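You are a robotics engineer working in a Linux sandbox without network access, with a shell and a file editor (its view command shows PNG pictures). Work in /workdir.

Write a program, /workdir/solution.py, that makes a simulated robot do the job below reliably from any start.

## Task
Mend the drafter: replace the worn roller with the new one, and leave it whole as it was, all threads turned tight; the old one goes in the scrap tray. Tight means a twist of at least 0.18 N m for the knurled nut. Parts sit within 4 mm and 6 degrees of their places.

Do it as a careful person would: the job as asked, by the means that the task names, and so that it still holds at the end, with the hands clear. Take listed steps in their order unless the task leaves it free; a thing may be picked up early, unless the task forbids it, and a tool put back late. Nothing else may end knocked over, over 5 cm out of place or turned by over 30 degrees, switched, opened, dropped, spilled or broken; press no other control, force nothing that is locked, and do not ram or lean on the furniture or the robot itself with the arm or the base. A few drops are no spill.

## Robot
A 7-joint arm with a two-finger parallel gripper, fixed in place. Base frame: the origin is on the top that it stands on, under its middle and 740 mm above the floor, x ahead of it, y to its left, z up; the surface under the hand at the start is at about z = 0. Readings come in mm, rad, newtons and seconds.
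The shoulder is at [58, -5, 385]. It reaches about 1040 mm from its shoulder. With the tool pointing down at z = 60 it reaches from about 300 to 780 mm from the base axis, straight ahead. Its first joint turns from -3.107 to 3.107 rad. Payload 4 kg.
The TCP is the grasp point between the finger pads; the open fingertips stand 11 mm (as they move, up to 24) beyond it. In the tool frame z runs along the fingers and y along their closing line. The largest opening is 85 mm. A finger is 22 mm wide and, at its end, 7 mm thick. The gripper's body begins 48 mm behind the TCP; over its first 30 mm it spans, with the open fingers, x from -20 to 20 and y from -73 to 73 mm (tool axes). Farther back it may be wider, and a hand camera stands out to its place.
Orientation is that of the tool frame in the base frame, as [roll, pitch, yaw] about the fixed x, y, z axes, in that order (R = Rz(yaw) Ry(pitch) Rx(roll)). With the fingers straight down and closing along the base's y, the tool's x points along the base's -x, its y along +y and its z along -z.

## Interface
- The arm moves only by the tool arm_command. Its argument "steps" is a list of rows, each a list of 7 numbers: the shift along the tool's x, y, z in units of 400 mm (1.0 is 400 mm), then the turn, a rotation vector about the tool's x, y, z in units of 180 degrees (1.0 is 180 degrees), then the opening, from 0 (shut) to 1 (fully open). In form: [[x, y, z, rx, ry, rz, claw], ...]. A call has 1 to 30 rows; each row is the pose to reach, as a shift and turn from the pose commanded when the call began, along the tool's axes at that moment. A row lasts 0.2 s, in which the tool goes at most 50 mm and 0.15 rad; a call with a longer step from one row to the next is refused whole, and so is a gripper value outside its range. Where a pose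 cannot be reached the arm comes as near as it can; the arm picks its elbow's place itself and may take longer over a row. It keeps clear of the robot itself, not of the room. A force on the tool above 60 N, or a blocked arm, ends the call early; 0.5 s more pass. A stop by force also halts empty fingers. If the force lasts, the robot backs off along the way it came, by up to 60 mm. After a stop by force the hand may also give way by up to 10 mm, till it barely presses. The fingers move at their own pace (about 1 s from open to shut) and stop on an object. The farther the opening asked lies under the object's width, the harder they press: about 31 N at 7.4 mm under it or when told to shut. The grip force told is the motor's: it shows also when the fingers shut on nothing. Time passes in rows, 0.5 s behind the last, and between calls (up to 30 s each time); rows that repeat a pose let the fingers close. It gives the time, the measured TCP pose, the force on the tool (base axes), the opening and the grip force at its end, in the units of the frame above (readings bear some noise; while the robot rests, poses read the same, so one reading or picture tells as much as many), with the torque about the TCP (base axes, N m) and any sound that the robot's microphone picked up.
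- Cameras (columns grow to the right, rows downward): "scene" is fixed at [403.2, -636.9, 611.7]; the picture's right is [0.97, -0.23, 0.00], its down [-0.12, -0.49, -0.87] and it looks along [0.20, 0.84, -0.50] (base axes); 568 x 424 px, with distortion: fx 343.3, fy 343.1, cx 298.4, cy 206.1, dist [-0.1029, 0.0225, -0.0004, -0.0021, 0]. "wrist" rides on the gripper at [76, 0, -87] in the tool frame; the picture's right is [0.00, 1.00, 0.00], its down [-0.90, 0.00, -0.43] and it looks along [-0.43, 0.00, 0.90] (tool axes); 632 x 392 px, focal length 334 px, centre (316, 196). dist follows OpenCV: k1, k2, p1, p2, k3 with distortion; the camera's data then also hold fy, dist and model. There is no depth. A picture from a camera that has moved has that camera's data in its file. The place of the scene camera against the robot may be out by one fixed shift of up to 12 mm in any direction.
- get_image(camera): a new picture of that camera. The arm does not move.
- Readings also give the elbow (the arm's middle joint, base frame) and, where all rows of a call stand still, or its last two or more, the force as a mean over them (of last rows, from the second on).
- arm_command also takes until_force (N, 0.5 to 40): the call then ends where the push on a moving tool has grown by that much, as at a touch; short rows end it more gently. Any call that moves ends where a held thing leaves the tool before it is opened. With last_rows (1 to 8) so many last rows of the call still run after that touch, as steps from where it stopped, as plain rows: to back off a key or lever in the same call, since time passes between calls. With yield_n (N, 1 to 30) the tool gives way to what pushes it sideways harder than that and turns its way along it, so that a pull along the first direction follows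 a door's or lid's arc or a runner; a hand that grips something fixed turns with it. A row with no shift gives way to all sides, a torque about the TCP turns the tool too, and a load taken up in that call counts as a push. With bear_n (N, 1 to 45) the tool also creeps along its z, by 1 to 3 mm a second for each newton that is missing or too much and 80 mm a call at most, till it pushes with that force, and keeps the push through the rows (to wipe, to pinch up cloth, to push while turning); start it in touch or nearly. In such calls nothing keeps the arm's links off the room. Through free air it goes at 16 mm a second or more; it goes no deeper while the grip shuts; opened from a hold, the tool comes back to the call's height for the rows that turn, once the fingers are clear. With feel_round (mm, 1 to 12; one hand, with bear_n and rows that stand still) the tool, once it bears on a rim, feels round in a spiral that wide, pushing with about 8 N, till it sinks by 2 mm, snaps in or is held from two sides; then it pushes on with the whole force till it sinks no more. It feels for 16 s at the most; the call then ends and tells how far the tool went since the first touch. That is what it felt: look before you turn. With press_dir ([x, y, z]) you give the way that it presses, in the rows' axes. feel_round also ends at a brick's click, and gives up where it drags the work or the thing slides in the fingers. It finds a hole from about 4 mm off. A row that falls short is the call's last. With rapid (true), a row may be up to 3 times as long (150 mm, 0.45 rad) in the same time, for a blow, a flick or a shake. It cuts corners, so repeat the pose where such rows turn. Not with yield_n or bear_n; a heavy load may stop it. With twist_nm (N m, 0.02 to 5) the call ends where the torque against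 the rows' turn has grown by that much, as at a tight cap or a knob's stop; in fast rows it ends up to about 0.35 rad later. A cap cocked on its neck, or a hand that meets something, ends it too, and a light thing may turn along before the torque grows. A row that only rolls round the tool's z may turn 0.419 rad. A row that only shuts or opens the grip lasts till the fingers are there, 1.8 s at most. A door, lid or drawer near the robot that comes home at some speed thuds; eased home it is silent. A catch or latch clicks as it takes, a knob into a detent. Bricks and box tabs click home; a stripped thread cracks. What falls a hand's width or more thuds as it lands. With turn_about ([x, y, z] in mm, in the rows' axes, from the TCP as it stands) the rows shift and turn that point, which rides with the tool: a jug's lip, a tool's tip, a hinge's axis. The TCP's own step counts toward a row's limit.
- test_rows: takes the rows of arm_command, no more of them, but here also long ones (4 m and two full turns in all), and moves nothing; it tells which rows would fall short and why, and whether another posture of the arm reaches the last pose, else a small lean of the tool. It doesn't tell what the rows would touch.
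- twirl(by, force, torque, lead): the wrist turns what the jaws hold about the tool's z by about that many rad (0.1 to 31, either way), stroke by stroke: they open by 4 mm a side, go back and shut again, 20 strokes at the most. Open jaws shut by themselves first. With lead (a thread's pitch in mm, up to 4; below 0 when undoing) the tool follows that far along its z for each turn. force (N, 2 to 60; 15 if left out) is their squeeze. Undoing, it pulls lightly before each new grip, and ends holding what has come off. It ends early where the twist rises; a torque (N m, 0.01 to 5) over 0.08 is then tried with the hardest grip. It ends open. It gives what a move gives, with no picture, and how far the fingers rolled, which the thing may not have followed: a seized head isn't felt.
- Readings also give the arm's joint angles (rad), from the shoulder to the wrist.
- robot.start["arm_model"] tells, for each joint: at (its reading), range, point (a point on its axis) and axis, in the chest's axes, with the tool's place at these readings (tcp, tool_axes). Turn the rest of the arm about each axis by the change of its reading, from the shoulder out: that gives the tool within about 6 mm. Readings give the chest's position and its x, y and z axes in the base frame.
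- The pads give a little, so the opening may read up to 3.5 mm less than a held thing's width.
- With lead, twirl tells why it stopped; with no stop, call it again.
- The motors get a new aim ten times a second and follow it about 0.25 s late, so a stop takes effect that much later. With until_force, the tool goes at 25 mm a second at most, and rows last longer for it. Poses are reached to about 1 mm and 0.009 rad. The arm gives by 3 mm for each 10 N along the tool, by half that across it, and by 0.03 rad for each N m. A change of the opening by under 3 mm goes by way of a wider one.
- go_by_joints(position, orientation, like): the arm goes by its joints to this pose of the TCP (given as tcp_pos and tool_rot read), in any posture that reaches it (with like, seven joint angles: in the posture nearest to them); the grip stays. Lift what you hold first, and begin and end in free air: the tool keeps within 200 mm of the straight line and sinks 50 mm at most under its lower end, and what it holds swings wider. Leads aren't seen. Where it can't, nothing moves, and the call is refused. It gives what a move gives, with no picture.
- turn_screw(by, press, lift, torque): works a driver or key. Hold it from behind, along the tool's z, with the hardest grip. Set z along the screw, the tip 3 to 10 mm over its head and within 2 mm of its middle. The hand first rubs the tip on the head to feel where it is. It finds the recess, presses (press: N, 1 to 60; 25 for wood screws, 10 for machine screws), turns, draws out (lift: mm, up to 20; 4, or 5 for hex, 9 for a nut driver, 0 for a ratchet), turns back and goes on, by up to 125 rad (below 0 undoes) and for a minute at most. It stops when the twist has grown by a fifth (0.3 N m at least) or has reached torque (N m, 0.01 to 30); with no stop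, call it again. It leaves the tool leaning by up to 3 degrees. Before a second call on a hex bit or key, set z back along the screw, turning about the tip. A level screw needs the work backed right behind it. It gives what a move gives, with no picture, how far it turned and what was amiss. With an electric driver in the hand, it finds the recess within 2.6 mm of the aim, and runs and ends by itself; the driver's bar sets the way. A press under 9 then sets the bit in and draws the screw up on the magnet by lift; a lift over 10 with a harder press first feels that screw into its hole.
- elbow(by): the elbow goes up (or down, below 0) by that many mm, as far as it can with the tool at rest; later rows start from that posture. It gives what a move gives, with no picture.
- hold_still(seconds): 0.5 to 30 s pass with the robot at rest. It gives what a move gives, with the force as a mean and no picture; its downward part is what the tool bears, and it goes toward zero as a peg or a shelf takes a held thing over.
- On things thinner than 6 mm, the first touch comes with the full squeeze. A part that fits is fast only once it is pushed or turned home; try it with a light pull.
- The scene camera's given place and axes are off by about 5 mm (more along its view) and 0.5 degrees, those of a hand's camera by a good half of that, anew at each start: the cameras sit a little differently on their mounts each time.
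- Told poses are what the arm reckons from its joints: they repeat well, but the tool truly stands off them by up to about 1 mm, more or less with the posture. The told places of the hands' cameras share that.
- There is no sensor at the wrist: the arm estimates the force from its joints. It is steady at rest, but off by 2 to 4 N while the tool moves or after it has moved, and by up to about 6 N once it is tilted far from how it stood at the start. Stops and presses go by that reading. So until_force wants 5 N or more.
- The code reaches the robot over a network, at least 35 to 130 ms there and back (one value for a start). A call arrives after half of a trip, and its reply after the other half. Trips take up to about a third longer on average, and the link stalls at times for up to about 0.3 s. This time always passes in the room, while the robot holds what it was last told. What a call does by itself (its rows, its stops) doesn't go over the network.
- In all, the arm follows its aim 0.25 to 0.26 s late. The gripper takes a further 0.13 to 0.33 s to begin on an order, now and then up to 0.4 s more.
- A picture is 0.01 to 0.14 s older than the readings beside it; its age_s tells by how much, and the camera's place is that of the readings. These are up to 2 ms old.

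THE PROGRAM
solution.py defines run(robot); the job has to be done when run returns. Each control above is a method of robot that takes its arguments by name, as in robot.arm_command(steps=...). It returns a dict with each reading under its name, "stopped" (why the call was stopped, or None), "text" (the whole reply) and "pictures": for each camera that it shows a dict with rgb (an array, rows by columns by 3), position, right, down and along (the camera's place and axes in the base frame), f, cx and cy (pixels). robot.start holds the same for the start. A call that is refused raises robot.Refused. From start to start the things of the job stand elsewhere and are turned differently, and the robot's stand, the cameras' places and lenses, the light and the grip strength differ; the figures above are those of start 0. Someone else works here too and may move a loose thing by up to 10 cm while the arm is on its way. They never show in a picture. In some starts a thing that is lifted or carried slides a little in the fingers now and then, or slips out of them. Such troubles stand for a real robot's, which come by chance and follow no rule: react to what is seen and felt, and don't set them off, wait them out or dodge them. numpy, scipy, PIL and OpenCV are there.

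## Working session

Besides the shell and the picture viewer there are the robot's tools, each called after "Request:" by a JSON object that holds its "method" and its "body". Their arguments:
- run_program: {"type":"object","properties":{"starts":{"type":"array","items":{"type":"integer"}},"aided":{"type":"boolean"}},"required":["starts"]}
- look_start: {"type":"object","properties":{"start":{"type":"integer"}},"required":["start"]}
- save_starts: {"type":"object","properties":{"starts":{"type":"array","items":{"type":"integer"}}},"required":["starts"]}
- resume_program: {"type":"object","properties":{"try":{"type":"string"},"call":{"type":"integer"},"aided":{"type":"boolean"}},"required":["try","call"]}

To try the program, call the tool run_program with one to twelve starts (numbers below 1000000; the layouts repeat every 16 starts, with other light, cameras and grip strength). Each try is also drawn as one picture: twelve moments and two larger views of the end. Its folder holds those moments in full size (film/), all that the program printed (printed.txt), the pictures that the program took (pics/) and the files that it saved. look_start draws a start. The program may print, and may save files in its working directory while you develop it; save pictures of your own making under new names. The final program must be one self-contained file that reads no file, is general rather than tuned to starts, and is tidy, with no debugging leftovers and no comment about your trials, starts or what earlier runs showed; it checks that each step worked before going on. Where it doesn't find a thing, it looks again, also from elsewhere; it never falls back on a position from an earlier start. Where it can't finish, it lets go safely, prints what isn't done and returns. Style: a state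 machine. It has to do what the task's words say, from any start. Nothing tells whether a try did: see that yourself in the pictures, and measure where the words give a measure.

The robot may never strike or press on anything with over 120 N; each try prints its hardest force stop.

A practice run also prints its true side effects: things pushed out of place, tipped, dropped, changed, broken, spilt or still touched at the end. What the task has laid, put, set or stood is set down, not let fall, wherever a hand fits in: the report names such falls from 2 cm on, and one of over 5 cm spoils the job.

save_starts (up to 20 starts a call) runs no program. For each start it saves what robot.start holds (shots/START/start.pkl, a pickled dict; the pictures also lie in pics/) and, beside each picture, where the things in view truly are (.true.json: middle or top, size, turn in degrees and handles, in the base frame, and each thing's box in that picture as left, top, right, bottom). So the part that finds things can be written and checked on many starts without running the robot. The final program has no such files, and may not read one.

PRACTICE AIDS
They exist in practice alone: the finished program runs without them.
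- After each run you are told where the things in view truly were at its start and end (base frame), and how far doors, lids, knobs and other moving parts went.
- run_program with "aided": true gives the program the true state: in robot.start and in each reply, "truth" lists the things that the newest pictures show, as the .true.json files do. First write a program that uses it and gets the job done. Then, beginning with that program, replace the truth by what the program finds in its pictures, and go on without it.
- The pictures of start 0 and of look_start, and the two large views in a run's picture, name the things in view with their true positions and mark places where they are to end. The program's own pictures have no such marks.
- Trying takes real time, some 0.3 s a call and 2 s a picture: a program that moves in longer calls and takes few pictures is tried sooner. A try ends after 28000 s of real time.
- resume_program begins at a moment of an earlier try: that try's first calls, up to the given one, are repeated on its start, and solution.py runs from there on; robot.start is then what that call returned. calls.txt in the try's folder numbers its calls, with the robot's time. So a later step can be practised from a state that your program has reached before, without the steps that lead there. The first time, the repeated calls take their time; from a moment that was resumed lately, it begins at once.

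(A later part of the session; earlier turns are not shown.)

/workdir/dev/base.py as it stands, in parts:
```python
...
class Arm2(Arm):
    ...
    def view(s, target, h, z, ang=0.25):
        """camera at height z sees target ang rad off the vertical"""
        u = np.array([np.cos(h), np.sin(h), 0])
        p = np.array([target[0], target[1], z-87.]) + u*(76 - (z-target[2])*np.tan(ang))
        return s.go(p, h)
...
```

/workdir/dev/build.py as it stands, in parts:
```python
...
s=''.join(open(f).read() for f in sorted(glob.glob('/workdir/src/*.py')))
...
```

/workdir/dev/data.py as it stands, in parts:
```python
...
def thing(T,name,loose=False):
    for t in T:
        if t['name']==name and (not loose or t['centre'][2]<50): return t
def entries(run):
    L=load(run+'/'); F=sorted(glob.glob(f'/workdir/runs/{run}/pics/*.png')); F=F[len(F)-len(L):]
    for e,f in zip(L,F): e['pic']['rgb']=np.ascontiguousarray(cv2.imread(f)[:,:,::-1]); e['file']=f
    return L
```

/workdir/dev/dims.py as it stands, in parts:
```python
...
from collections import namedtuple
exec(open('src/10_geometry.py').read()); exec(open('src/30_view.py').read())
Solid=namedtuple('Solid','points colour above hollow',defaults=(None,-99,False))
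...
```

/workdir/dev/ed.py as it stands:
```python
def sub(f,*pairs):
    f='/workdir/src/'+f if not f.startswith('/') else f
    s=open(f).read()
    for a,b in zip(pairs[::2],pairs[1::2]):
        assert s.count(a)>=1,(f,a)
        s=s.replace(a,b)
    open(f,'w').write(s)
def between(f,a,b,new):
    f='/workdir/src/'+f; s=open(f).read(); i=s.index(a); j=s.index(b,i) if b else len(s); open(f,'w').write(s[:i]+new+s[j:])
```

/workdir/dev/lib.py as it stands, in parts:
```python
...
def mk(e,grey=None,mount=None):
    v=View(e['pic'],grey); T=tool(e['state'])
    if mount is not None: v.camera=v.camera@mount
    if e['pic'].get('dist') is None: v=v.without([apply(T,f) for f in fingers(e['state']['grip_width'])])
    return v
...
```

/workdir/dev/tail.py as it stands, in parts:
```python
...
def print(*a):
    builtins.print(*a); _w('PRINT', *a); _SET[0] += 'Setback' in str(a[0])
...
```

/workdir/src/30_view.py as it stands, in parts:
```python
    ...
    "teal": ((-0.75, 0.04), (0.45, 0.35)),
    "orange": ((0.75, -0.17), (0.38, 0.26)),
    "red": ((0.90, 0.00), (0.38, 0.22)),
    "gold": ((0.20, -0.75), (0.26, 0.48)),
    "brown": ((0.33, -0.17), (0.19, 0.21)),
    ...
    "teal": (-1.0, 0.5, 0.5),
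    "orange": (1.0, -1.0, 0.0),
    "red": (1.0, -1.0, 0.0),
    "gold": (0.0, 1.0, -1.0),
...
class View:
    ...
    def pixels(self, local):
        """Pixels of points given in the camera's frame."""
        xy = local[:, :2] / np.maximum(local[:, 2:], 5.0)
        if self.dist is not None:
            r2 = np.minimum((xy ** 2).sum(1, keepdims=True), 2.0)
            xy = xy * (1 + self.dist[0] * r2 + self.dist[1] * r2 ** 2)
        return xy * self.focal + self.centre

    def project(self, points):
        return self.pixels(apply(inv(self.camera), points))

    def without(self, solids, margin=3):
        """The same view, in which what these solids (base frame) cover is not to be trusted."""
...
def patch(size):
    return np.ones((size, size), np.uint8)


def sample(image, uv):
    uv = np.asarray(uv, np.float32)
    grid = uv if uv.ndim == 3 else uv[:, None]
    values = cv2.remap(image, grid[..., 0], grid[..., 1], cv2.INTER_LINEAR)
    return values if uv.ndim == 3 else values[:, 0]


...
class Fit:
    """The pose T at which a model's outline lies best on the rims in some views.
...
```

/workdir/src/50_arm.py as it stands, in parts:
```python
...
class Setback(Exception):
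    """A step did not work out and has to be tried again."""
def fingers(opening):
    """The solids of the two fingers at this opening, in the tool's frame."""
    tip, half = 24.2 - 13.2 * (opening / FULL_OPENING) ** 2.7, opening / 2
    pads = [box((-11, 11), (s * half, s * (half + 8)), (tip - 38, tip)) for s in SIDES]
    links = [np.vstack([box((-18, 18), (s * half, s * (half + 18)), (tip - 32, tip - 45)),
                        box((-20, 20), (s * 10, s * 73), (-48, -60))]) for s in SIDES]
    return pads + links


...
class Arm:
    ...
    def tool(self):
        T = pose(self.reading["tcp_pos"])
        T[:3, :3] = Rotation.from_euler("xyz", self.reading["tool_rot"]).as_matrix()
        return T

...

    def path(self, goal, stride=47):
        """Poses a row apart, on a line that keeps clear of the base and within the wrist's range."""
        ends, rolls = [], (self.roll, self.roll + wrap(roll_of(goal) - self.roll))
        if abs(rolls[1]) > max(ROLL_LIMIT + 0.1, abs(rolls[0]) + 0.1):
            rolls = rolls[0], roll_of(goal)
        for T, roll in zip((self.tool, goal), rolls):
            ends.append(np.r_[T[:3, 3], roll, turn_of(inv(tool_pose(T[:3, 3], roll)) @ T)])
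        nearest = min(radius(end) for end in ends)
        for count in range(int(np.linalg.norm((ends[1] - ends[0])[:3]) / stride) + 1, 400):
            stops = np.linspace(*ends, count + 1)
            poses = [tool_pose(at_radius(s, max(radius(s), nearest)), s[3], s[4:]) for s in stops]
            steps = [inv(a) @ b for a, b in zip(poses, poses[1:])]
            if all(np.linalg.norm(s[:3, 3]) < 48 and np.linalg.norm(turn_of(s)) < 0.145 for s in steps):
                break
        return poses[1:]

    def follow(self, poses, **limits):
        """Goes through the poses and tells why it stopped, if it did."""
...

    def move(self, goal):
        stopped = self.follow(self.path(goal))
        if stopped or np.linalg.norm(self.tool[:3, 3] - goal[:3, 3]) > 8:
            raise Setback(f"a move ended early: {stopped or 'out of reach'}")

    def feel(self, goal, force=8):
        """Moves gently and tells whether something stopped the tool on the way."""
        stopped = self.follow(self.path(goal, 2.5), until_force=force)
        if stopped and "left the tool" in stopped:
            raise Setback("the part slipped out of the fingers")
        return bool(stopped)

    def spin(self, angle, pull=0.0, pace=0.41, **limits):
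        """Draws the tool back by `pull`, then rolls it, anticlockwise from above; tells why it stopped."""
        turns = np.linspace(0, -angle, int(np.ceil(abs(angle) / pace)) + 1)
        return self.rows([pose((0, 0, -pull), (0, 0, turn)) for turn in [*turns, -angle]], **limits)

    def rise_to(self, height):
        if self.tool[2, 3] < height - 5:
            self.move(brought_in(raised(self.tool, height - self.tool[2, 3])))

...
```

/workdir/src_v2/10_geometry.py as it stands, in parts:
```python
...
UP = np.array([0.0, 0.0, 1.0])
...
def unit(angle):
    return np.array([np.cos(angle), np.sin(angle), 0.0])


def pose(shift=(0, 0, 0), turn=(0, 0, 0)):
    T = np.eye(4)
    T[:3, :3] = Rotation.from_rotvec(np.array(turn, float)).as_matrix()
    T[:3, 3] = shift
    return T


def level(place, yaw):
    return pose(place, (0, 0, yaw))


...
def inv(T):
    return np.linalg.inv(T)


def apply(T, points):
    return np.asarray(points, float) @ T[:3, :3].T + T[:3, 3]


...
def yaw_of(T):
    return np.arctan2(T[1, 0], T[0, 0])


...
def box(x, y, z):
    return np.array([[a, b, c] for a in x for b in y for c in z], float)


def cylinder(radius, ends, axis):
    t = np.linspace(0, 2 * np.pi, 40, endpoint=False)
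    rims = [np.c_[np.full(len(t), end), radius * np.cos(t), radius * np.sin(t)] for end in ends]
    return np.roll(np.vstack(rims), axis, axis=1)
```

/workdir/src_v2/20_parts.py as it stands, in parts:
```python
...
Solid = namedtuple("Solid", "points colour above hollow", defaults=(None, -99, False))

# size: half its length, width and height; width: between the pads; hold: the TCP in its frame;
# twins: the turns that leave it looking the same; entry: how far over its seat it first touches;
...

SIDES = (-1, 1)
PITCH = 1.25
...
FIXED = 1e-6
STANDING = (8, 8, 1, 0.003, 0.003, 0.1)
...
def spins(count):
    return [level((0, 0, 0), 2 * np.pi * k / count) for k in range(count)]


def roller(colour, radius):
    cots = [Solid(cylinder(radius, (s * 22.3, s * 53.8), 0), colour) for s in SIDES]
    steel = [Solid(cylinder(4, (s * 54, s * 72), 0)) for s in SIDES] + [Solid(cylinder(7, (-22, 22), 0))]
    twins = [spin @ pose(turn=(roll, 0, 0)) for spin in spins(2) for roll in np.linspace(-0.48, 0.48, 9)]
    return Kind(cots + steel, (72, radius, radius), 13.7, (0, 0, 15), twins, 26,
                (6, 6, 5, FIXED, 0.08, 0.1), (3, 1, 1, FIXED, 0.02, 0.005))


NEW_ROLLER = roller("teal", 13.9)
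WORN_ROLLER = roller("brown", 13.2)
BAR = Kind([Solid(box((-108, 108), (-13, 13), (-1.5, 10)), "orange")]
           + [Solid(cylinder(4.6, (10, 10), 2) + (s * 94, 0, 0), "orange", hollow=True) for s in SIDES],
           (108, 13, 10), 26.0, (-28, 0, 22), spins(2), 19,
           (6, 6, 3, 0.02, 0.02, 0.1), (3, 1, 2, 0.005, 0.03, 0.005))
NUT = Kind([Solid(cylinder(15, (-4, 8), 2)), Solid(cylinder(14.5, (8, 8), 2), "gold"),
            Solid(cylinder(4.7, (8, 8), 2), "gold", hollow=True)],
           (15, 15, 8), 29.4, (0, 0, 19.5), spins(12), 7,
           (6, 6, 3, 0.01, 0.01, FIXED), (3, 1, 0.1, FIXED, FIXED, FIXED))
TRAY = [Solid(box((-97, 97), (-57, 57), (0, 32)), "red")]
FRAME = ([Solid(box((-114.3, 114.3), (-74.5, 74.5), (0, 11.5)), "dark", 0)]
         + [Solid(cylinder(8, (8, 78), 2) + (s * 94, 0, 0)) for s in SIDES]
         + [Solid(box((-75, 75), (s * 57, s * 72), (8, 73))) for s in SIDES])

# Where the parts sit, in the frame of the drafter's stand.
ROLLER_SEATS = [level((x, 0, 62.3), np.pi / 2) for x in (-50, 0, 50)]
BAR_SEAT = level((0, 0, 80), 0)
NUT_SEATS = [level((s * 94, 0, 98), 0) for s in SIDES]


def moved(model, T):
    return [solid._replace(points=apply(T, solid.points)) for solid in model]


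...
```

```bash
        """The height of the tool at which it and its load pass over the stand."""
        tool = self.arm.tool
        return max([CARRY_HEIGHT] + [STAND_HEIGHT + tool[2, 3] - solid[:, 2].min() for solid in self.load(tool)])

    def travel(self, goal, height=None):
        """Brings the tool over the goal at this height, by a way that is clear."""
        height = height or self.clear_height()
        goal = brought_in(raised(goal, height - goal[2, 3]))
        self.arm.rise_to(min(height, SAFE_HEIGHT))
        if self.room:
            hits = [self.hits(T) for T in [self.arm.tool] + self.arm.path(goal)]
            if max(hits) > max(hits[0], hits[-1]):
                self.arm.rise_to(SAFE_HEIGHT)
                self.arm.move(brought_in(raised(goal, max(0.0, SAFE_HEIGHT - height))))
        self.arm.move(goal)

    def parking(self, part):
        """A bare place on the bench near the part's seat, with room for the hand."""
        length, width, height = part.kind.size
        taken = self.solids([other for other in self.placed() if other is not part]) + self.spurned
        taken += [apply(self.stand, FRAME[0].points), apply(self.tray, TRAY[0].points)]
        taken += [apply(other.spot, solid.points) for other in self.parts for solid in other.kind.body
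                  if other is not part and other.spot is not None]
        clearance, plan = self.room.clearance(taken), self.room.plan
        places = plan.xy[::4, ::4].reshape(-1, 2)
        places = places[np.abs(radius(places.T) - 485) < 195]
        away = np.linalg.norm(places - (self.stand @ part.seat)[:2, 3], axis=1)
        options = []
        for yaw in np.arange(0, np.pi, np.pi / 18 if length > width else np.pi):
            spine = places[:, None] + np.outer(np.linspace(-1, 1, 13) * (length - width), unit(yaw)[:2])
            margin = sample(clearance, (spine - plan.xy[0, 0]) / plan.cell).min(axis=1) - width
            costs = 0.2 * np.maximum(0, 40 - margin) + 0.01 * away
            options += [(costs[k], level((*places[k], height), yaw)) for k in np.argsort(costs)[:40] if margin[k] > 10]
        options = sorted(options, key=lambda option: option[0])[:80]
        hold = part.kind.holds[0]
        tools = [spin @ tool_at(hold) for spin in spins(2 if length > width else 4)]
        return easiest(options, lambda option: option[0] + min(
            self.effort(option[1] @ T, hold.width + JAW_PLAY, part) for T in tools))[1]
E
cat > src/65_eye.py <<'E'


# ---------------------------------------------------------------- looking

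def lookout(place, roll):
    """A tool pose from which the hand's camera overlooks a place."""
    return tool_pose(at_radius(np.r_[place[:2], SURVEY_HEIGHT], np.clip(radius(place) - 60, 300, 600)), roll)


class Eye:
    """Takes pictures and keeps what the bench knows up to date."""

    def __init__(self, robot, arm, bench):
        self.robot, self.arm, self.bench = robot, arm, bench
        self.grey, self.mount = None, np.eye(4)

    # -- pictures

    def picture(self, camera):
        return self.robot.get_image(camera=camera)["pictures"][camera]

    def look(self):
        view = View(self.picture("wrist"), self.grey)
        view.camera = view.camera @ self.mount
        hand = [apply(self.arm.tool, solid) for solid in fingers(self.arm.width)]
        return view.without(hand, 3 if self.bench.room else 12)

    def rolls(self):
        return sorted((1.57, 0.0, -1.57), reverse=bool(self.arm.roll > 0))

    def look_around(self, place):
        """Yields views of a place from high above, in three directions."""
        if not self.bench.held:
            self.arm.opening = FULL_OPENING
        for roll in self.rolls():
            self.bench.travel(lookout(place, roll), SURVEY_HEIGHT)
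            yield self.look()

    def look_closely(self, place):
        """Yields views of a place from as low as the hand has room, in three directions."""
        for roll in self.rolls():
            for height in (max(CARRY_HEIGHT, place[2] + 120), 260, SAFE_HEIGHT):
                tool = brought_in(tool_pose(np.r_[place[:2], height], roll))
                if not self.bench.hits(tool):
                    break
            self.bench.travel(tool, height)
            yield self.look()

    def alone(self, view, thing, body):
        """The view without the load and the known things of the same colour as this one."""
        bench, colour = self.bench, body[0].colour
        solids = bench.solids([part for part in bench.placed()
                               if part is not thing and part.kind.body[0].colour == colour])
        if thing is not None and colour == TRAY[0].colour:
            solids.append(apply(bench.tray, TRAY[0].points))
        return view.without(solids + bench.load(self.arm.tool))

    # -- finding things

    def matches(self, plan, views, model, heights, heading):
        """Scores and poses where the model's colours show, best first, leaving out the leaflet's pictures."""
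        room = self.bench.room
        found = [(score, T) for height in heights for score, T in plan.search(views, model, height, heading)
                 if score > 0.3 and not (room and room.blocked(T[None, :3, 3])[0])]
        found.sort(key=lambda match: -match[0])
        return [match for k, match in enumerate(found) if all(flat_gap(match[1], T) > 25 for _, T in found[:k])]

    def spot(self, views, model, height, spread, near, half=450):
        """The level pose of the model's best match around the pose `near`; None if there is no good one."""
        best, found = 0.6, None
        for score, guess in self.matches(Plan(near[:3, 3], half), views, model, [height], yaw_of(near)):
            fit = Fit(views, model, guess, spread)
            if score + 0.5 * fit.quality > best:
                best, found = score + 0.5 * fit.quality, fit.T if fit.quality > 0.2 else guess
        return found

    def spot_stand(self, views, near):
        return self.spot(views, self.bench.seated() if self.bench.parts else WHOLE, 0.0, STANDING, near, 400)

    def spot_tray(self, views, near):
        return self.spot([self.alone(view, None, TRAY) for view in views], TRAY, 0.0, STANDING, near)

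    def likely_places(self, model, height, last):
        """Yields where to look for a thing: where it was, where the fixed camera shows it, all round."""
        heading = 0.0
        if last is not None:
            heading = yaw_of(last)
            yield last
        scene = View(self.picture("scene"))
        for _, T in self.matches(Plan(SHOULDER, 860, 4.0), [scene], model, [height], heading)[:2]:
            yield T
        middle = azimuth((self.arm.tool if self.bench.stand is None else self.bench.stand)[:3, 3])
        for turn in (0.0, 0.7, -0.7):
            yield level(SHOULDER + 520 * unit(middle + turn), heading)

    def hunt(self, name, model, last, spot):
        """Looks from one place after another till spot(views, near) finds the thing."""
        for near in self.likely_places(model, 0.0, last):
            for view in self.look_around(near[:3, 3]):
                T = spot([view], near)
                if T is not None:
                    return T
        raise Setback(f"the {name} is nowhere to be seen")

    def find_tray(self):
        self.bench.tray = self.hunt("tray", TRAY, self.bench.tray, self.spot_tray)

    def find(self, part):
        """Searches for a part that may lie anywhere and anyhow."""
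        bench, kind = self.bench, part.kind
        heights = kind.size[2] + np.array([3, 45, 85])
        for near in self.likely_places(kind.model, heights[0], part.T):
            wide = [self.alone(view, part, kind.body) for view in self.look_around(near[:3, 3])]
            for _, guess in self.matches(Plan(near[:3, 3], 400), wide, kind.model, heights, yaw_of(near))[:2]:
                close = [self.alone(view, part, kind.body) for view in self.look_closely(guess[:3, 3])]
                score, T = settle(close, kind, guess)
                if score > 0.5:
                    part.T = T
                    part.place = bench.place_of(part)
                    bench.set_stand(bench.stand)
                    print(f"The {part.name} is {part.place.value}.")
                    return
        raise Setback(f"the {part.name} is nowhere to be seen")

    # -- checking things from close by

    def sight(self, part):
        """Updates the part's pose. If it is not where it should be, it counts as lost."""
        view, kind = self.look(), part.kind
        if part.place is Place.SEATED:
            self.check_stand(view)
        view = self.alone(view, part, kind.body)
        if part.place is Place.SEATED and kind is NUT:
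            seat = self.bench.stand @ part.seat
            self.bench.set_lift(part, Fit([view], kind.model, raised(seat, THREAD / 2), ON_STUD).T[2, 3] - seat[2, 3])
        if part.place is Place.PARKED:
            part.T = Fit([view], kind.model, part.T, kind.lying, 24).T
        if agreement(view, part.T, kind.body) < (0.3 if part.place is Place.ASTRAY else 0.55):
            part.place = Place.LOST
            raise Setback(f"the {part.name} is not where it should be")

    def check_stand(self, view):
        """Updates the stand's pose. If it is not there, finds it anew."""
        bench = self.bench
        fit = Fit([view.without(bench.load(self.arm.tool))], bench.seated(), bench.stand, NUDGED)
        if fit.quality < 0.35:
            bench.set_stand(self.hunt("drafter", bench.seated(), bench.stand, self.spot_stand))
            raise Setback("the drafter was not where it had been")
        bench.set_stand(fit.T)

    def check_tray(self):
        """Updates the tray's pose. If it is not there, finds it anew."""
        view = self.alone(self.look(), None, TRAY)
        T = Fit([view], TRAY, self.bench.tray, STANDING).T
        if agreement(view, T, TRAY) < 0.7:
            self.find_tray()
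            raise Setback("the tray was not where it had been")
        self.bench.tray = T

    def check_grip(self, view):
        """Updates the held part's pose in the hand."""
        bench, kind = self.bench, self.bench.held.kind
        if abs(self.arm.width - bench.grip_width) > WIDTH_PLAY:
            raise Setback(f"the {bench.held.name} is not between the fingers")
        fit = Fit([view], kind.model, self.arm.tool @ bench.grip, kind.gripped, 24)
        if fit.quality > 0.4:
            bench.grip = inv(self.arm.tool) @ fit.T

    # -- the first look round

    def survey(self):
        """Finds the stand and its worn roller, calibrates the hand's camera and maps the bench."""
        bench = self.bench
        bench.room, bench.parts = None, []
        self.arm.rise_to(SURVEY_HEIGHT)
        self.arm.opening = FULL_OPENING
        stand = self.find_stand()
        wide = list(self.look_around(stand[:3, 3]))
        stand = Fit(wide, WHOLE, stand, STANDING, 12, MOUNT_ERROR).T
        bench.parts = self.list_parts(wide, stand)
        close = []
        for roll in self.rolls()[::2]:
            bench.travel(tool_pose((stand @ bench.parts[-2].seat)[:3, 3], roll), 145)
            close.append(self.look())
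        fit = Fit(wide + close, bench.seated(), stand, STANDING, 12, MOUNT_ERROR)
        if fit.quality < 0.5:
            raise Setback("the views of the drafter don't agree")
        self.mount = self.mount @ fit.mount
        for view in wide:
            view.camera = view.camera @ fit.mount
        bench.set_stand(fit.T)
        bench.room = Room(wide, bench.stand)
        return wide

    def find_stand(self):
        for near in self.likely_places(WHOLE, 0.0, None):
            self.arm.unfold(lookout(near[:3, 3], 1.57))
            view = self.look()
            stand = self.spot_stand([view], near)
            if stand is not None:
                self.grey = view.grey
                return level((*stand[:2, 3], 0), yaw_of(stand))
        raise Setback("the drafter is nowhere to be seen")

    @staticmethod
    def list_parts(views, stand):
        """The rollers, the weighting arm and the nuts; the roller that is not teal is the worn one."""
        teal = [np.mean([sample(view.likeness("teal"), view.project(apply(stand @ seat, COT_TOPS))) for view in views])
                for seat in ROLLER_SEATS]
        if min(teal) > 0.5 * np.median(teal):
            raise Setback("no roller looks worn")
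        rollers = [Part("worn roller", WORN_ROLLER, seat) if share == min(teal) else Part("roller", NEW_ROLLER, seat)
                   for share, seat in zip(teal, ROLLER_SEATS)]
        seats = sorted(NUT_SEATS, key=lambda seat: radius((stand @ seat)[:3, 3]))
        return rollers + [Part("weighting arm", BAR, BAR_SEAT), Part("near nut", NUT, seats[0]),
                          Part("far nut", NUT, seats[1])]
E
cat > src/70_job.py <<'E'


# ---------------------------------------------------------------- handling parts

TIGHT = 0.25
STROKE = 2.85
STROKE_LEAD = PITCH * STROKE / (2 * np.pi)
PULL = 4.0

# Offsets (x, y, yaw) with which a part is offered to its seat on one try after another.
OFFERS = [(0, 0, 0), (0, 0, 0), (0, 0, 0), (1.5, 0, 0), (-1.5, 0, 0), (0, 1.5, 0), (0, -1.5, 0),
          (0, 0, 0.015), (0, 0, -0.015)]

# A way to grip a part: which of its twins, and the tool's pose in that twin's frame.
Grasp = namedtuple("Grasp", "twin tool width")


class Hand:
    """Takes parts up, turns nuts and sets parts down."""

    def __init__(self, arm, bench, eye):
        self.arm, self.bench, self.eye = arm, bench, eye
        self.misses = []

    # -- taking

    @staticmethod
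    def fingertips(tool, width):
        return apply(tool, [(0, s * (width / 2 + 11), 24) for s in SIDES])

    def note_miss(self, width):
        self.misses.extend(self.fingertips(self.arm.tool, width))

    def choose_grasp(self, part):
        """The easiest grasp that keeps the fingers away from where they have failed before."""
        bench, kind = self.bench, part.kind
        square = part.place is Place.SEATED or (kind is NUT and part.place is Place.PARKED)
        pitches = (0.0,) if square else np.linspace(-0.45, 0.45, 7)
        options = [Grasp(twin, tool_at(hold, pitch), hold.width)
                   for hold in kind.holds for twin in kind.twins for pitch in pitches]

        def cost(grasp):
            tool, opening = part.T @ grasp.twin @ grasp.tool, grasp.width + JAW_PLAY
            total = bench.effort(tool, opening, part) + 6 * tilt_of(grasp.tool)
            total += 3 * (grasp.width != kind.holds[0].width)
            if kind is BAR:
                total += bench.effort(bench.stand @ part.seat @ grasp.twin @ grasp.tool, opening, part)
            for miss in self.misses:
                total += 5 * np.exp(-np.sum((self.fingertips(tool, grasp.width) - miss)[:, :2] ** 2, axis=1) / 300).sum()
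            return total
        return easiest(options, cost)

    def reach_for(self, part):
        """Puts the open fingers round the part and tells how they stand to it."""
        arm, grasp = self.arm, self.choose_grasp(part)

        def short_of(distance):
            return backed(part.T @ grasp.twin @ grasp.tool, distance)

        arm.opening = grasp.width + JAW_PLAY
        self.bench.travel(short_of(40), max(CARRY_HEIGHT, short_of(40)[2, 3]))
        self.eye.sight(part)
        if part.place is Place.ASTRAY:
            arm.feel(short_of(36))
        else:
            arm.move(short_of(36))
        self.eye.sight(part)
        if arm.feel(short_of(30)) or arm.feel(short_of(0)):
            if arm.tool[2, 3] - short_of(0)[2, 3] > 4:
                self.note_miss(grasp.width)
                raise Setback(f"something is in the way of the fingers at the {part.name}")
            arm.move(backed(arm.tool, 1))
        return grasp

    def take(self, part):
        if self.bench.held is part:
            return
        grasp = self.reach_for(part)
        if part.kind is BAR:  # it is to go back the same way round
            part.T, part.seat = part.T @ grasp.twin, part.seat @ grasp.twin
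        grip = inv(grasp.tool)
        grip[:3, 3] = (inv(self.arm.tool) @ part.T)[:3, 3] * (1, 0, 1)
        self.close_on(part, grip, grasp.width)

    def close_on(self, part, grip, width):
        """Grips the part and lifts it clear."""
        arm, bench = self.arm, self.bench
        arm.set_jaws(0)
        if abs(arm.width - width) > WIDTH_PLAY:
            self.note_miss(width)
            raise Setback(f"the fingers missed the {part.name}")
        bench.held, bench.grip, bench.grip_width = part, grip, width
        if part.place is not Place.ASTRAY:
            part.place = Place.HELD
        if arm.feel(raised(arm.tool, part.kind.entry + 3), 16):
            raise Setback(f"the {part.name} is caught")
        arm.rise_to(bench.clear_height())

    # -- setting down

    def tool_for(self, target):
        return target @ inv(self.bench.grip)

    def easiest_target(self, targets):
        opening = self.bench.grip_width + JAW_PLAY
        return easiest(targets, lambda target: self.bench.effort(self.tool_for(target), opening))

    def lower(self, target):
        """Lowers the held part till it touches; tells how far over the target that is."""
        if not self.arm.feel(raised(self.tool_for(target), -10)):
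            raise Setback(f"the {self.bench.held.name} met nothing to rest on")
        return (self.arm.tool @ self.bench.grip)[2, 3] - target[2, 3]

    def offer(self, part, seat, attempt):
        """Lines the held part up over its seat and lowers it; tells how far over the seat it stops."""
        bench, entry = self.bench, part.kind.entry
        x, y, yaw = OFFERS[attempt % len(OFFERS)]
        seat = seat @ level((x, y, 0), yaw)
        bench.travel(self.tool_for(bench.stand @ seat))
        for height in (entry + 16, entry + 8):
            view = self.eye.look()
            self.eye.check_grip(view)
            self.eye.check_stand(view)
            self.arm.move(raised(self.tool_for(bench.stand @ seat), height))
        self.arm.move(raised(self.tool_for(bench.stand @ seat), entry + 4))
        return self.lower(bench.stand @ seat)

    def release(self, place):
        """Lets go of the held part, backs off and checks that it stays."""
        arm, bench = self.arm, self.bench
        part, T = bench.held, arm.tool @ bench.grip
        bench.held, part.place, part.T = None, place, level(T[:3, 3], yaw_of(T))
        bench.set_stand(bench.stand)
        self.let_go(bench.grip_width)
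        self.eye.sight(part)

    def let_go(self, width):
        self.arm.set_jaws(width + JAW_PLAY)
        self.arm.move(backed(self.arm.tool, 30))
        self.arm.rise_to(CARRY_HEIGHT)

    def recover(self):
        """After a setback: notes a lost part, lets go of a caught one and gets the hand clear."""
        arm, bench, part = self.arm, self.bench, self.bench.held
        arm.set_jaws(arm.opening)
        if part and abs(arm.width - bench.grip_width) < WIDTH_PLAY:
            if arm.tool[2, 3] > CARRY_HEIGHT - 10 or not arm.feel(raised(arm.tool, 25), 16):
                arm.rise_to(bench.clear_height())
                return
        elif part and arm.width > 5:  # it hangs by another edge
            arm.feel(raised(arm.tool, -arm.tool[2, 3]))
        if part:
            bench.held, part.place, part.T = None, Place.LOST, arm.tool @ bench.grip
        if arm.opening == 0:
            arm.set_jaws(min(max(arm.width, 14) + JAW_PLAY, FULL_OPENING))
        arm.rise_to(CARRY_HEIGHT)

    def abandon(self):
        """Sets the held part down on whatever is under it."""
        self.arm.feel(raised(self.arm.tool, -self.arm.tool[2, 3]))
        self.bench.held = None
        self.let_go(self.bench.grip_width)

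    # -- turning nuts

    def stroke_middle(self, nut):
        """The roll about which the hand has most room to turn a nut."""
        place = (self.bench.stand @ nut.seat @ tool_at(NUT.holds[0]))[:3, 3]
        sweep = np.linspace(-STROKE / 2, STROKE / 2, 9)
        return easiest(np.arange(-1.2, 1.3, 0.2), lambda middle: sum(
            self.bench.effort(tool_pose(place, middle + turn), NUT_WIDTH + JAW_PLAY, nut) for turn in sweep))

    def regrip(self, nut, roll):
        """Opens the fingers round a nut on its stud, goes back to this roll and grips it again."""
        arm = self.arm
        if arm.opening == 0:
            arm.set_jaws(NUT_WIDTH + JAW_PLAY)
        back = roll - arm.roll
        for part in np.full(2, back / 2) if abs(back) > 3 else [back]:
            if arm.spin(part):
                raise Setback("the open fingers ran into something")
        arm.move(tool_pose((nut.T @ tool_at(NUT.holds[0]))[:3, 3], roll))
        arm.set_jaws(0)
        if abs(arm.width - NUT_WIDTH) > WIDTH_PLAY:
            raise Setback(f"the fingers missed the {nut.name}")

    def comes_off(self, angle):
        """Turns the gripped nut under a light pull and tells whether it came up with the hand."""
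        height = self.arm.tool[2, 3]
        self.arm.spin(angle, PULL)
        return self.arm.tool[2, 3] - height > 0.55 * PULL

    def strain(self):
        """Turns the gripped nut on in small steps. If it stands fast, so that its corners force the
        fingers apart, tells the twist that this took."""
        widths, twists = [self.arm.width], []
        for _ in range(22):
            self.arm.spin(-0.045)
            widths.append(self.arm.width)
            twists.append(self.arm.reading["moment"][2])
            if widths[-1] - min(widths) > 0.5 and max(twists[-4:]) > TIGHT:
                return max(twists[-4:])
        return None


# ---------------------------------------------------------------- the job

class State(Enum):
    SURVEY = "survey the bench"
    FIND = "find"
    UNSCREW = "unscrew"
    PARK = "set aside"
    SCRAP = "scrap"
    SEAT = "fit"
    START = "start the thread of"
    TIGHTEN = "tighten"
    INSPECT = "inspect the work"
    DONE = "done"


class Job:
    """The state machine. The next state follows from where the parts are, so any step can be redone."""

    MAX_TRIES = 9

    def __init__(self, robot):
        self.arm = Arm(robot)
        self.bench = Bench(self.arm)
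        self.eye = Eye(robot, self.arm, self.bench)
        self.hand = Hand(self.arm, self.bench, self.eye)
        self.worn = self.bar = None
        self.rollers, self.nuts = [], []
        self.inspected = False
        self.tries = Counter()

    def next_step(self):
        if not self.rollers:
            return State.SURVEY, None
        for part in self.bench.parts:
            if part.place is Place.LOST:
                return State.FIND, part
        missing = [roller for roller in self.rollers if roller.place is not Place.SEATED]
        for part in self.nuts + [self.bar] if missing else []:
            if part.place is not Place.PARKED:
                return State.UNSCREW if part.kind is NUT and part.place is Place.SEATED else State.PARK, part
        if self.worn.place is not Place.SCRAPPED:
            return State.SCRAP, self.worn
        for part in missing + [self.bar] + self.nuts:
            if part.place is Place.ASTRAY:
                return State.PARK, part
            if part.place is not Place.SEATED:
                return State.START if part.kind is NUT else State.SEAT, part
        for nut in self.nuts:
            if not nut.tight:
                return State.TIGHTEN, nut
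        return State.DONE if self.inspected else State.INSPECT, None

    def run(self):
        while True:
            step = state, part = self.next_step()
            task = f"{state.value} the {part.name}" if part else state.value
            if state is State.DONE:
                print("Done: the new roller is in, both nuts are tight and the worn roller is in the tray.")
                return
            if self.tries[step] >= self.MAX_TRIES:
                self.give_up(task)
                return
            if not self.attempt(task, getattr(self, state.name.lower()), part):
                self.recover()
                if self.bench.held and self.tries[step] % 2:  # a fresh grip may help
                    self.bench.held.place = Place.ASTRAY
            self.tries[step] += 1

    @staticmethod
    def attempt(task, action, *arguments):
        try:
            action(*arguments)
        except (Setback, ValueError, cv2.error) as setback:
            print(f"Setback ({task}): {setback}")
            return False
        return True

    def recover(self):
        any(self.attempt("get clear", self.hand.recover) for _ in range(3))

    def give_up(self, task):
        if self.bench.held and not self.attempt("put down", self.park, self.bench.held):
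            self.recover()
        if self.bench.held:
            self.attempt("put down", self.hand.abandon)
        self.attempt("get clear", self.arm.rise_to, SAFE_HEIGHT)
        print(f"Not done: could not {task}, nor do the steps after it.")
        for part in self.bench.parts:
            print(f"The {part.name} is {part.place.value}.")

    # -- states

    def survey(self, _):
        bench, eye = self.bench, self.eye
        views = eye.survey()
        self.worn = next(part for part in bench.parts if part.kind is WORN_ROLLER)
        self.bar, *self.nuts = bench.parts[-3:]
        bench.tray = eye.spot_tray(views, bench.stand)
        if bench.tray is None:
            eye.find_tray()
        new = Part("new roller", NEW_ROLLER, self.worn.seat)
        new.T = eye.spot([eye.alone(view, new, NEW_ROLLER.body) for view in views], NEW_ROLLER.model,
                         NEW_ROLLER.size[2] + 3, NEW_ROLLER.lying, bench.stand)
        new.place = Place.LOST if new.T is None else Place.PARKED
        bench.parts.append(new)
        for part in [self.bar] + self.nuts:
            part.spot = bench.parking(part)
        self.rollers = [part for part in bench.parts if part.kind is NEW_ROLLER]

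    def find(self, part):
        self.eye.find(part)

    def unscrew(self, nut):
        arm, bench, hand = self.arm, self.bench, self.hand
        hand.reach_for(nut)
        nut.tight = False
        first = hand.stroke_middle(nut) - STROKE / 2
        for _ in range(16):
            hand.regrip(nut, first)
            grip = pose((0, 0, arm.tool[2, 3] - (bench.stand @ nut.seat)[2, 3] - THREAD)) @ DOWN
            if nut.lift < THREAD / 2:
                arm.spin(STROKE)
            elif hand.comes_off(STROKE):
                hand.close_on(nut, grip, NUT_WIDTH)
                return
            bench.set_lift(nut, nut.lift + STROKE_LEAD)
        raise Setback("the nut did not come off")

    def park(self, part):
        bench, hand = self.bench, self.hand
        hand.take(part)
        if part.spot is None:
            part.spot = bench.parking(part)
        target = hand.easiest_target([part.spot @ twin for twin in part.kind.twins])
        bench.travel(hand.tool_for(target))
        self.eye.check_grip(self.eye.look())
        self.arm.move(raised(hand.tool_for(target), 42))
        if hand.lower(target) > 10:
            bench.spurned += [apply(part.spot, solid.points) for solid in part.kind.body]
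            part.spot = None
            raise Setback("the bench is not clear there")
        hand.release(Place.PARKED)

    def scrap(self, worn):
        bench, hand = self.bench, self.hand
        hand.take(worn)
        floor = pose((0, 0, TRAY_FLOOR + worn.kind.size[2]))
        targets = [bench.tray @ floor @ pose((0, y, 0)) @ twin for y in (0, -16, 16) for twin in worn.kind.twins]
        target = inv(bench.tray) @ hand.easiest_target(targets)
        bench.travel(hand.tool_for(bench.tray @ target))
        self.eye.check_tray()
        self.arm.move(raised(hand.tool_for(bench.tray @ target), 42))
        if hand.lower(bench.tray @ target) > 12:
            self.eye.find_tray()
            raise Setback("the roller did not get down to the tray's floor")
        hand.release(Place.SCRAPPED)

    def seat(self, part):
        bench, hand = self.bench, self.hand
        hand.take(part)
        twins = [np.eye(4)] if part.kind is BAR else part.kind.twins
        seat = inv(bench.stand) @ hand.easiest_target([bench.stand @ part.seat @ twin for twin in twins])
        gap = hand.offer(part, seat, self.tries[State.SEAT, part])
        if gap > 3.5:
            raise Setback(f"it stopped {gap:.0f} mm over its seat")
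        hand.release(Place.SEATED)

    def start(self, nut):
        """Sets the nut on its stud and gives it half a turn, so that it holds by itself."""
        arm, bench, hand = self.arm, self.bench, self.hand
        hand.take(nut)
        stud = bench.stand @ nut.seat
        yaw = azimuth(stud[:3, 3]) - np.pi + hand.stroke_middle(nut) + STROKE / 2
        miss = hand.offer(nut, nut.seat @ level((0, 0, 0), yaw - yaw_of(stud)), self.tries[State.START, nut]) - NUT.entry
        bench.grip = pose((0, 0, miss)) @ bench.grip
        if abs(miss) > 2.5:
            raise Setback(f"the nut sits {miss:.0f} mm off its height in the fingers")
        arm.spin(-STROKE, -2.0, 0.14, turn_about=bench.grip[:3, 3].tolist())
        arm.rows([backed(np.eye(4), 1.5)])
        if hand.comes_off(0.0) or arm.width < NUT_WIDTH - WIDTH_PLAY:
            raise Setback("the thread did not take")
        arm.rows([backed(np.eye(4), -PULL)])
        nut.lift = THREAD - STROKE_LEAD
        hand.release(Place.SEATED)

    def tighten(self, nut):
        arm, bench, hand = self.arm, self.bench, self.hand
        hand.reach_for(nut)
        first, twist = hand.stroke_middle(nut) + STROKE / 2, None
        for _ in range(16):
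            hand.regrip(nut, first)
            resists = arm.spin(-STROKE, -1.0, 0.41 if nut.lift > 2 * STROKE_LEAD else 0.11, twist_nm=0.3)
            bench.set_lift(nut, nut.lift - STROKE_LEAD * (first - arm.roll) / STROKE)
            if resists or nut.lift == 0:
                hand.regrip(nut, first)
                twist = hand.strain()
                if twist:
                    break
        hand.let_go(NUT_WIDTH)
        self.eye.sight(nut)
        if not twist or nut.lift > 2.5:
            self.unscrew(nut)
            raise Setback("the nut did not run down and get tight")
        print(f"The {nut.name} bore a twist of {twist:.2f} N m.")
        nut.tight = True

    def inspect(self, _):
        bench, eye = self.bench, self.eye
        eye.find_tray()
        if not bench.in_tray(self.worn):
            self.worn.place = Place.LOST
            raise Setback("the tray is not under the worn roller")
        bench.travel(hand_over := self.worn.T @ self.hand.choose_grasp(self.worn).twin @ DOWN)
        eye.sight(self.worn)
        views = list(eye.look_around(bench.stand[:3, 3]))
        bench.set_stand(Fit(views, bench.seated(), bench.stand, STANDING).T)
        for part in self.rollers + [self.bar] + self.nuts:
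            if max(agreement(view, part.T, part.kind.body) for view in views) < 0.45:
                part.place = Place.LOST
                raise Setback(f"the {part.name} is not in its place")
        self.inspected = True


def run(robot):
    Job(robot).run()
E
python3 - <<'E'
import sys; sys.path.insert(0,'/workdir/dev')
from ed import *
sub('70_job.py','bench.travel(hand_over := self.worn.T @ self.hand.choose_grasp(self.worn).twin @ DOWN)','bench.travel(self.worn.T @ self.hand.choose_grasp(self.worn).twin @ DOWN)')
sub('50_arm.py','CARRY_HEIGHT = 160.0\n','JAW_PLAY = 14.0\nWIDTH_PLAY = 3.5\nSTAND_HEIGHT = 125.0\nCARRY_HEIGHT = 160.0\n')
t='/workdir/dev/tail.py'
sub(t,"grey=b.grey, mount=b.mount","grey=s.job.eye.grey, mount=s.job.eye.mount",
 "_wrap(Bench, 'matches'","_wrap(Eye, 'matches'","_wrap(Bench, 'check_grip', lambda s, r, *a: _w('    grip', _P(s.grip @ DOWN)))","_wrap(Eye, 'check_grip', lambda s, r, *a: _w('    grip', _P(s.bench.grip @ DOWN)))",
 "_wrap(Bench, 'check_nut', lambda s, r, n, v: _w('    nut height %.1f' % n.lift))",
 """_wrap(Eye, 'sight', lambda s, r, p: _w('    sight', p.name, _P(p.T), 'lift %.1f' % p.lift))
_wrap(Hand, 'choose_grasp', lambda s, r, p: _w('    grasp', _P(p.T @ r.twin @ r.tool @ DOWN), 'rel', _P(r.tool @ DOWN), 'hits', s.bench.hits(p.T @ r.twin @ r.tool, r.width + JAW_PLAY, p)))
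_agreement, _settle, _QUIET = agreement, settle, []
def agreement(v, T, b):
    r = _agreement(v, T, b)
    if not _QUIET: _w('    agree', b[0].colour, '%.2f' % r)
    return r
def settle(v, k, g):
    _QUIET.append(1); r = _settle(v, k, g); _QUIET.pop(); _w('    settle %.2f' % r[0], _P(r[1]), 'guess', _P(g)); return r""",
 "for k in ('grey', 'mount', 'stand', 'tray', 'spurned', 'grip')}","for k in ('stand', 'tray', 'spurned', 'grip', 'grip_width')}, e=(j.eye.grey, j.eye.mount, j.hand.misses)",
 "j.arm.opening = d['opening']","j.arm.opening = d['opening']; j.eye.grey, j.eye.mount, j.hand.misses = d['e']",
 "j.worn, j.new, j.bar, j.nuts = by['worn roller'], by['new roller'],","j.worn, j.rollers, j.bar, j.nuts = by['worn roller'], [p for p in b.parts if p.kind is NEW_ROLLER],",
 "_TMAX = 1300; _SMAX = 7","_TMAX = 1700; _SMAX = 9",
 "(o['stopped'] or '')[:110], [l for l in o['text'].split('\\n') if 'sound' in l.lower() or 'heard' in l.lower()] or '')","(o['stopped'] or '')[:60], o.get('heard', ''))")
E
python3 dev/build.py; python3 -m pyflakes solution.py 2>&1 | head
```

```text
1515 lines
python3.13: No module named pyflakesTraceback (most recent call last):
  File "<stdin>", line 3, in <module>
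  File "/workdir/dev/ed.py", line 5, in sub
    assert s.count(a)>=1,(f,a)
           ^^^^^^^^^^^^^
AssertionError: ('/workdir/src/00_head.py', 'from scipy.spatial.transform')
```

```bash
cd /workdir && grep -ln "from scipy.spatial" src/*; python3 - <<'E'
import sys; sys.path.insert(0,'dev')
from ed import *
sub('10_geometry.py','from scipy.spatial.transform','from scipy.optimize import differential_evolution\nfrom scipy.spatial.transform')
between('20_parts.py','# size: half its length','SIDES = (-1, 1)','''# Where a part may be gripped: along its length, the TCP's height over its middle, and its width there.
Hold = namedtuple("Hold", "along above width")

Kind = namedtuple("Kind", [
    "model",    # its solids
    "body",     # the solids that its colour fills
    "size",     # half its length, width and height
    "holds",    # the best one first
    "twins",    # the turns that leave it looking the same
    "entry",    # how far over its seat it first touches
    "lying",    # how far a fit may move it on the bench (mm, then rad)
    "gripped",  # the same in the hand
    "fallen",   # the same after a fall
    "askew",    # how far it may have turned about its x, y and z in a fall
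])

''')
between('20_parts.py','def roller(','FRAME = ','''def roller(colour, radius):
    cots = [Solid(cylinder(radius, (s * 22.3, s * 53.8), 0), colour) for s in SIDES]
    steel = [Solid(cylinder(4, (s * 54, s * 72), 0)) for s in SIDES] + [Solid(cylinder(7, (-22, 22), 0))]
    return Kind(
        model=cots + steel, body=cots, size=(72, radius, radius),
        holds=[Hold(0, 15, 13.7), Hold(38, 15, 2 * radius - 0.8)],
        twins=[spin @ pose(turn=(roll, 0, 0)) for spin in spins(2) for roll in np.linspace(-0.48, 0.48, 9)],
        entry=26, lying=(6, 6, 5, FIXED, 0.08, 0.1), gripped=(3, 1, 1, FIXED, 0.02, 0.005),
        fallen=(6, 4, 4, FIXED, 0.1, 0.1), askew=(FIXED, 0.9, 0.5))


NEW_ROLLER = roller("teal", 13.9)
WORN_ROLLER = roller("brown", 13.2)

BEAM = [Solid(box((-108, 108), (-13, 13), (-1.5, 10)), "red")]
BAR = Kind(
    model=BEAM + [Solid(cylinder(4.6, (10, 10), 2) + (s * 94, 0, 0), "red", hollow=True) for s in SIDES],
    body=BEAM, size=(108, 13, 10), holds=[Hold(-28, 22, 26.0)], twins=spins(2),
    entry=19, lying=(6, 6, 3, 0.02, 0.02, 0.1), gripped=(3, 1, 2, 0.005, 0.03, 0.005),
    fallen=(10, 4, 4, 0.2, 0.05, 0.05), askew=(np.pi / 2, 0.6, 0.4))

NUT_WIDTH = 29.4
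NUT = Kind(
    model=[Solid(cylinder(15, (-4, 8), 2)), Solid(cylinder(14.5, (8, 8), 2), "gold"),
           Solid(cylinder(4.7, (8, 8), 2), "gold", hollow=True)],
    body=[Solid(cylinder(14.8, (-4, 8), 2), "gold"), Solid(cylinder(8.5, (-8, -4), 2), "gold")],
    size=(15, 15, 8), holds=[Hold(0, 19.5, NUT_WIDTH)], twins=spins(12),
    entry=7, lying=(6, 6, 1, 0.01, 0.01, FIXED), gripped=(3, 1, 0.1, FIXED, FIXED, FIXED),
    fallen=(4, 4, 4, 0.3, 0.3, FIXED), askew=(np.pi, np.pi / 2, FIXED))

TRAY = [Solid(box((-97, 97), (-57, 57), (0, 32)), "red")]
''')
sub('20_parts.py','''         + [Solid(cylinder(8, (8, 78), 2)''','''         + [Solid(box((-64, 64), (-57, 57), (8, 48)))]
         + [Solid(cylinder(8, (8, 78), 2)''')
sub('30_view.py','''    "orange": ((0.75, -0.17), (0.38, 0.26)),
    "red": ((0.90, 0.00), (0.38, 0.22)),
''','''    "red": ((0.83, -0.09), (0.42, 0.30)),
''','''    "orange": (1.0, -1.0, 0.0),
''','')
open('src/32_shape.py','w').write('''
def agreement(view, T, body):
    """Up to 1: how well these solids at this pose are filled with their colour and it ends around them."""
    local = [apply(inv(view.camera) @ T, solid.points) for solid in body]
    shapes = [view.pixels(points) for points in local]
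    rim = int(np.clip(5 * view.focal[0] / max(local[0][0, 2], 1), 3, 10))
    low = np.clip(np.vstack(shapes).min(axis=0) - rim, 0, view.size).astype(int)
    high = np.clip(np.vstack(shapes).max(axis=0) + rim + 1, 0, view.size).astype(int)
    if (high - low).min() < 2:
        return 0.0
    window = np.s_[low[1]:high[1], low[0]:high[0]]
    clear, likeness = view.clear[window], view.likeness(body[0].colour)[window]
    inside, area = np.zeros(clear.shape, np.uint8), 1.0
    for shape in shapes:
        hull = cv2.convexHull(np.round(16 * (shape - low)).astype(np.int32))
        cv2.fillConvexPoly(inside, hull, 1, shift=4)
        area += cv2.contourArea(hull) / 16 ** 2
    around = (cv2.dilate(inside, patch(2 * rim + 1)) - inside) & clear
    inside &= clear
    seen = min(1.0, 3 * cv2.countNonZero(inside) / area)
    return seen * (cv2.mean(likeness, inside)[0] - cv2.mean(likeness, around)[0])


def shows_collar(views, T):
    """Whether the face of the nut at this pose bears the collar, which belongs underneath."""
    turns, radii = np.linspace(0, 2 * np.pi, 48, endpoint=False), np.arange(6.5, 13.0)
    face = apply(T, [r * unit(turn) + NUT.size[2] * UP for turn in turns for r in radii])
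    rays = [sample(view.light, view.project(face)).reshape(len(turns), -1) for view in views]
    return np.median(np.abs(np.diff(rays, 2)).max(axis=2)) > 0.08


def settle(views, kind, guess):
    """How well the views agree with a part that lies anyhow near the guess, and its pose."""
    def posed(x):
        return level(x[:3], yaw_of(guess) + x[5]) @ pose(turn=(0, x[4], 0)) @ pose(turn=(x[3], 0, 0))

    def score(T):
        return np.mean([agreement(view, T, kind.body) for view in views])

    bounds = [(x - 30, x + 30) for x in guess[:2, 3]] + [(4, 125)] + [(-turn, turn) for turn in kind.askew]
    T = posed(differential_evolution(lambda x: -score(posed(x)), bounds, popsize=12, maxiter=60, tol=0.003,
                                     recombination=0.9, polish=False).x)
    fits = [Fit(views, kind.model, start, kind.fallen) for start in (level(T[:3, 3], yaw_of(T)), T)]
    fit = max(fits, key=lambda fit: fit.quality * (fit.T[2, 2] > -0.1))
    if fit.quality > 0.6:
        T = fit.T
        if kind is NUT and shows_collar(views, T):
            T = T @ pose((0, 0, 4), (np.pi, 0, 0))
    return score(T), T

''')
sub('50_arm.py','''    pads = [box((-11, 11), (s * half, s * (half + 8)), (tip - 38, tip)) for s in SIDES]
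    links = [np.vstack([box((-18, 18),''','''    pads = [box((-11, 0, 11), (s * half, s * (half + 8)), (tip - 38, tip - 15, tip)) for s in SIDES]
    links = [np.vstack([box((-18, 0, 18),''')
sub('50_arm.py','def path(self, goal, stride=47):','def path(self, goal, stride=47.0):')
between('50_arm.py','    def move(self, goal):','    def spin(','''    def move(self, goal):
        stopped = self.follow(self.path(goal, 47.0 if self.opening else 25.0))
        if stopped or np.linalg.norm(self.tool[:3, 3] - goal[:3, 3]) > 8:
            raise Setback(f"a move ended early: {stopped or 'out of reach'}")

    def feel(self, goal, force=8):
        """Moves gently and tells whether something stopped the tool, twice at one place."""
        touched = None
        for _ in range(6):
            stopped = self.follow(self.path(goal, 2.5), until_force=force)
            if not stopped:
                return False
            if "left the tool" in stopped:
                raise Setback("the part slipped out of the fingers")
            if touched is not None and np.linalg.norm(self.tool[:3, 3] - touched) < 0.7:
                break
            touched = self.tool[:3, 3]
        return True

''')
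E
python3 dev/build.py
cat > /tmp/a.py <<'E'
import sys; sys.path.insert(0,'/workdir/dev')
from lib import *
import collections
KIND=lambda n: NUT if 'nut' in n else BAR if 'arm' in n else WORN_ROLLER if 'worn' in n else NEW_ROLLER
R=collections.defaultdict(list); Q=collections.defaultdict(list)
for run in ['016_start0','016_start5','016_start1','016_start2','016_start13']+[f'017_start{s}' for s in (3,4,7,8,9)]:
    L=entries(run)
    for e,nx in zip(L,L[1:]+L[-1:]):
        if not e['parts'] or e['cam']!='wrist' or e['stand'] is None: continue
        tl=tool(e['state']); z=tl[2,3]
        if z>300 and e not in L[-3:]: continue
        if z>300 and run.startswith('017'): continue
        v=mk(e,e['grey'],e['mount'])
        if z>300:
            for n,pl,T,seat in e['parts']:
                if pl=='SEATED': R['wide '+n.split()[-1]].append(agreement(v,T,KIND(n).body))
            continue
        if e['held']=='worn roller':
            t=thing(e['truth'],'scrap tray')
            if t is None: continue
            G=level((*t['centre'][:2],-1),np.radians(t['yaw']+(90 if t['size'][0]<t['size'][1] else 0)))
            vv=v.without([apply(tl@e['grip'],s.points) for s in WORN_ROLLER.model]); f=Fit([vv],TRAY,G,STANDING)
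            R['tray'].append(agreement(vv,f.T,TRAY)); Q['tray'].append(np.linalg.norm((f.T-G)[:2,3])); continue
        if e['held'] or e['state']['grip_width']>60: continue
        c=[(np.linalg.norm(T[:2,3]-tl[:2,3]),n,pl,T) for n,pl,T,seat in e['parts'] if T is not None and pl in('SEATED','PARKED') and abs(KIND(n).holds[0].width+14-e['state']['grip_width'])<2]
        if not c: continue
        d,n,pl,T=min(c,key=lambda x:x[0]); k=KIND(n)
        if d>45: continue
        tag='%s %s %s'%('nut' if 'nut' in n else n,pl,'high' if z>155 and (pl=='PARKED' or z-T[2,3]>58) else 'low')
        if pl=='PARKED':
            f=Fit([v],k.model,T,k.lying,24); T=f.T
            tr=min([x for x in e['truth'] if 'centre' in x],key=lambda x:np.linalg.norm(np.array(x['centre'])-T[:3,3])); Q[tag].append(np.linalg.norm(np.array(tr['centre'])-T[:3,3]))
        R[tag].append(agreement(v,T,k.body))
for k in sorted(R): print(k,len(R[k]),np.percentile(R[k],(0,10,50)),np.percentile(Q[k],(50,90,100)) if Q[k] else '')
E
python3 /tmp/a.py
```

```text
src/10_geometry.py
1595 lines
new roller PARKED high 14 [-0.01  0.88  0.9 ] [ 2.13  5.2  61.89]
new roller PARKED low 12 [-0.1   0.06  0.85] [ 1.72 55.74 64.24]
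nut PARKED high 10 [0.74 0.77 0.81] [1.57 3.   3.15]
nut PARKED low 10 [0.66 0.75 0.8 ] [2.35 3.68 4.23]
nut SEATED high 25 [0.61 0.72 0.77] 
nut SEATED low 55 [0.69 0.72 0.77] 
tray 11 [0.4  0.42 0.51] [2.96 4.21 4.78]
weighting arm PARKED high 5 [0.94 0.94 0.95] [1.84 2.18 2.21]
weighting arm PARKED low 5 [0.92 0.93 0.95] [1.9  2.02 2.07]
weighting arm SEATED high 10 [0.75 0.78 0.86] 
weighting arm SEATED low 10 [0.85 0.9  0.92] 
wide arm 15 [0.62 0.64 0.69] 
wide nut 30 [0.   0.   0.75] 
wide roller 45 [0.74 0.79 0.85] 
worn roller SEATED high 6 [0.65 0.66 0.71] 
worn roller SEATED low 6 [0.6  0.61 0.64] 
```

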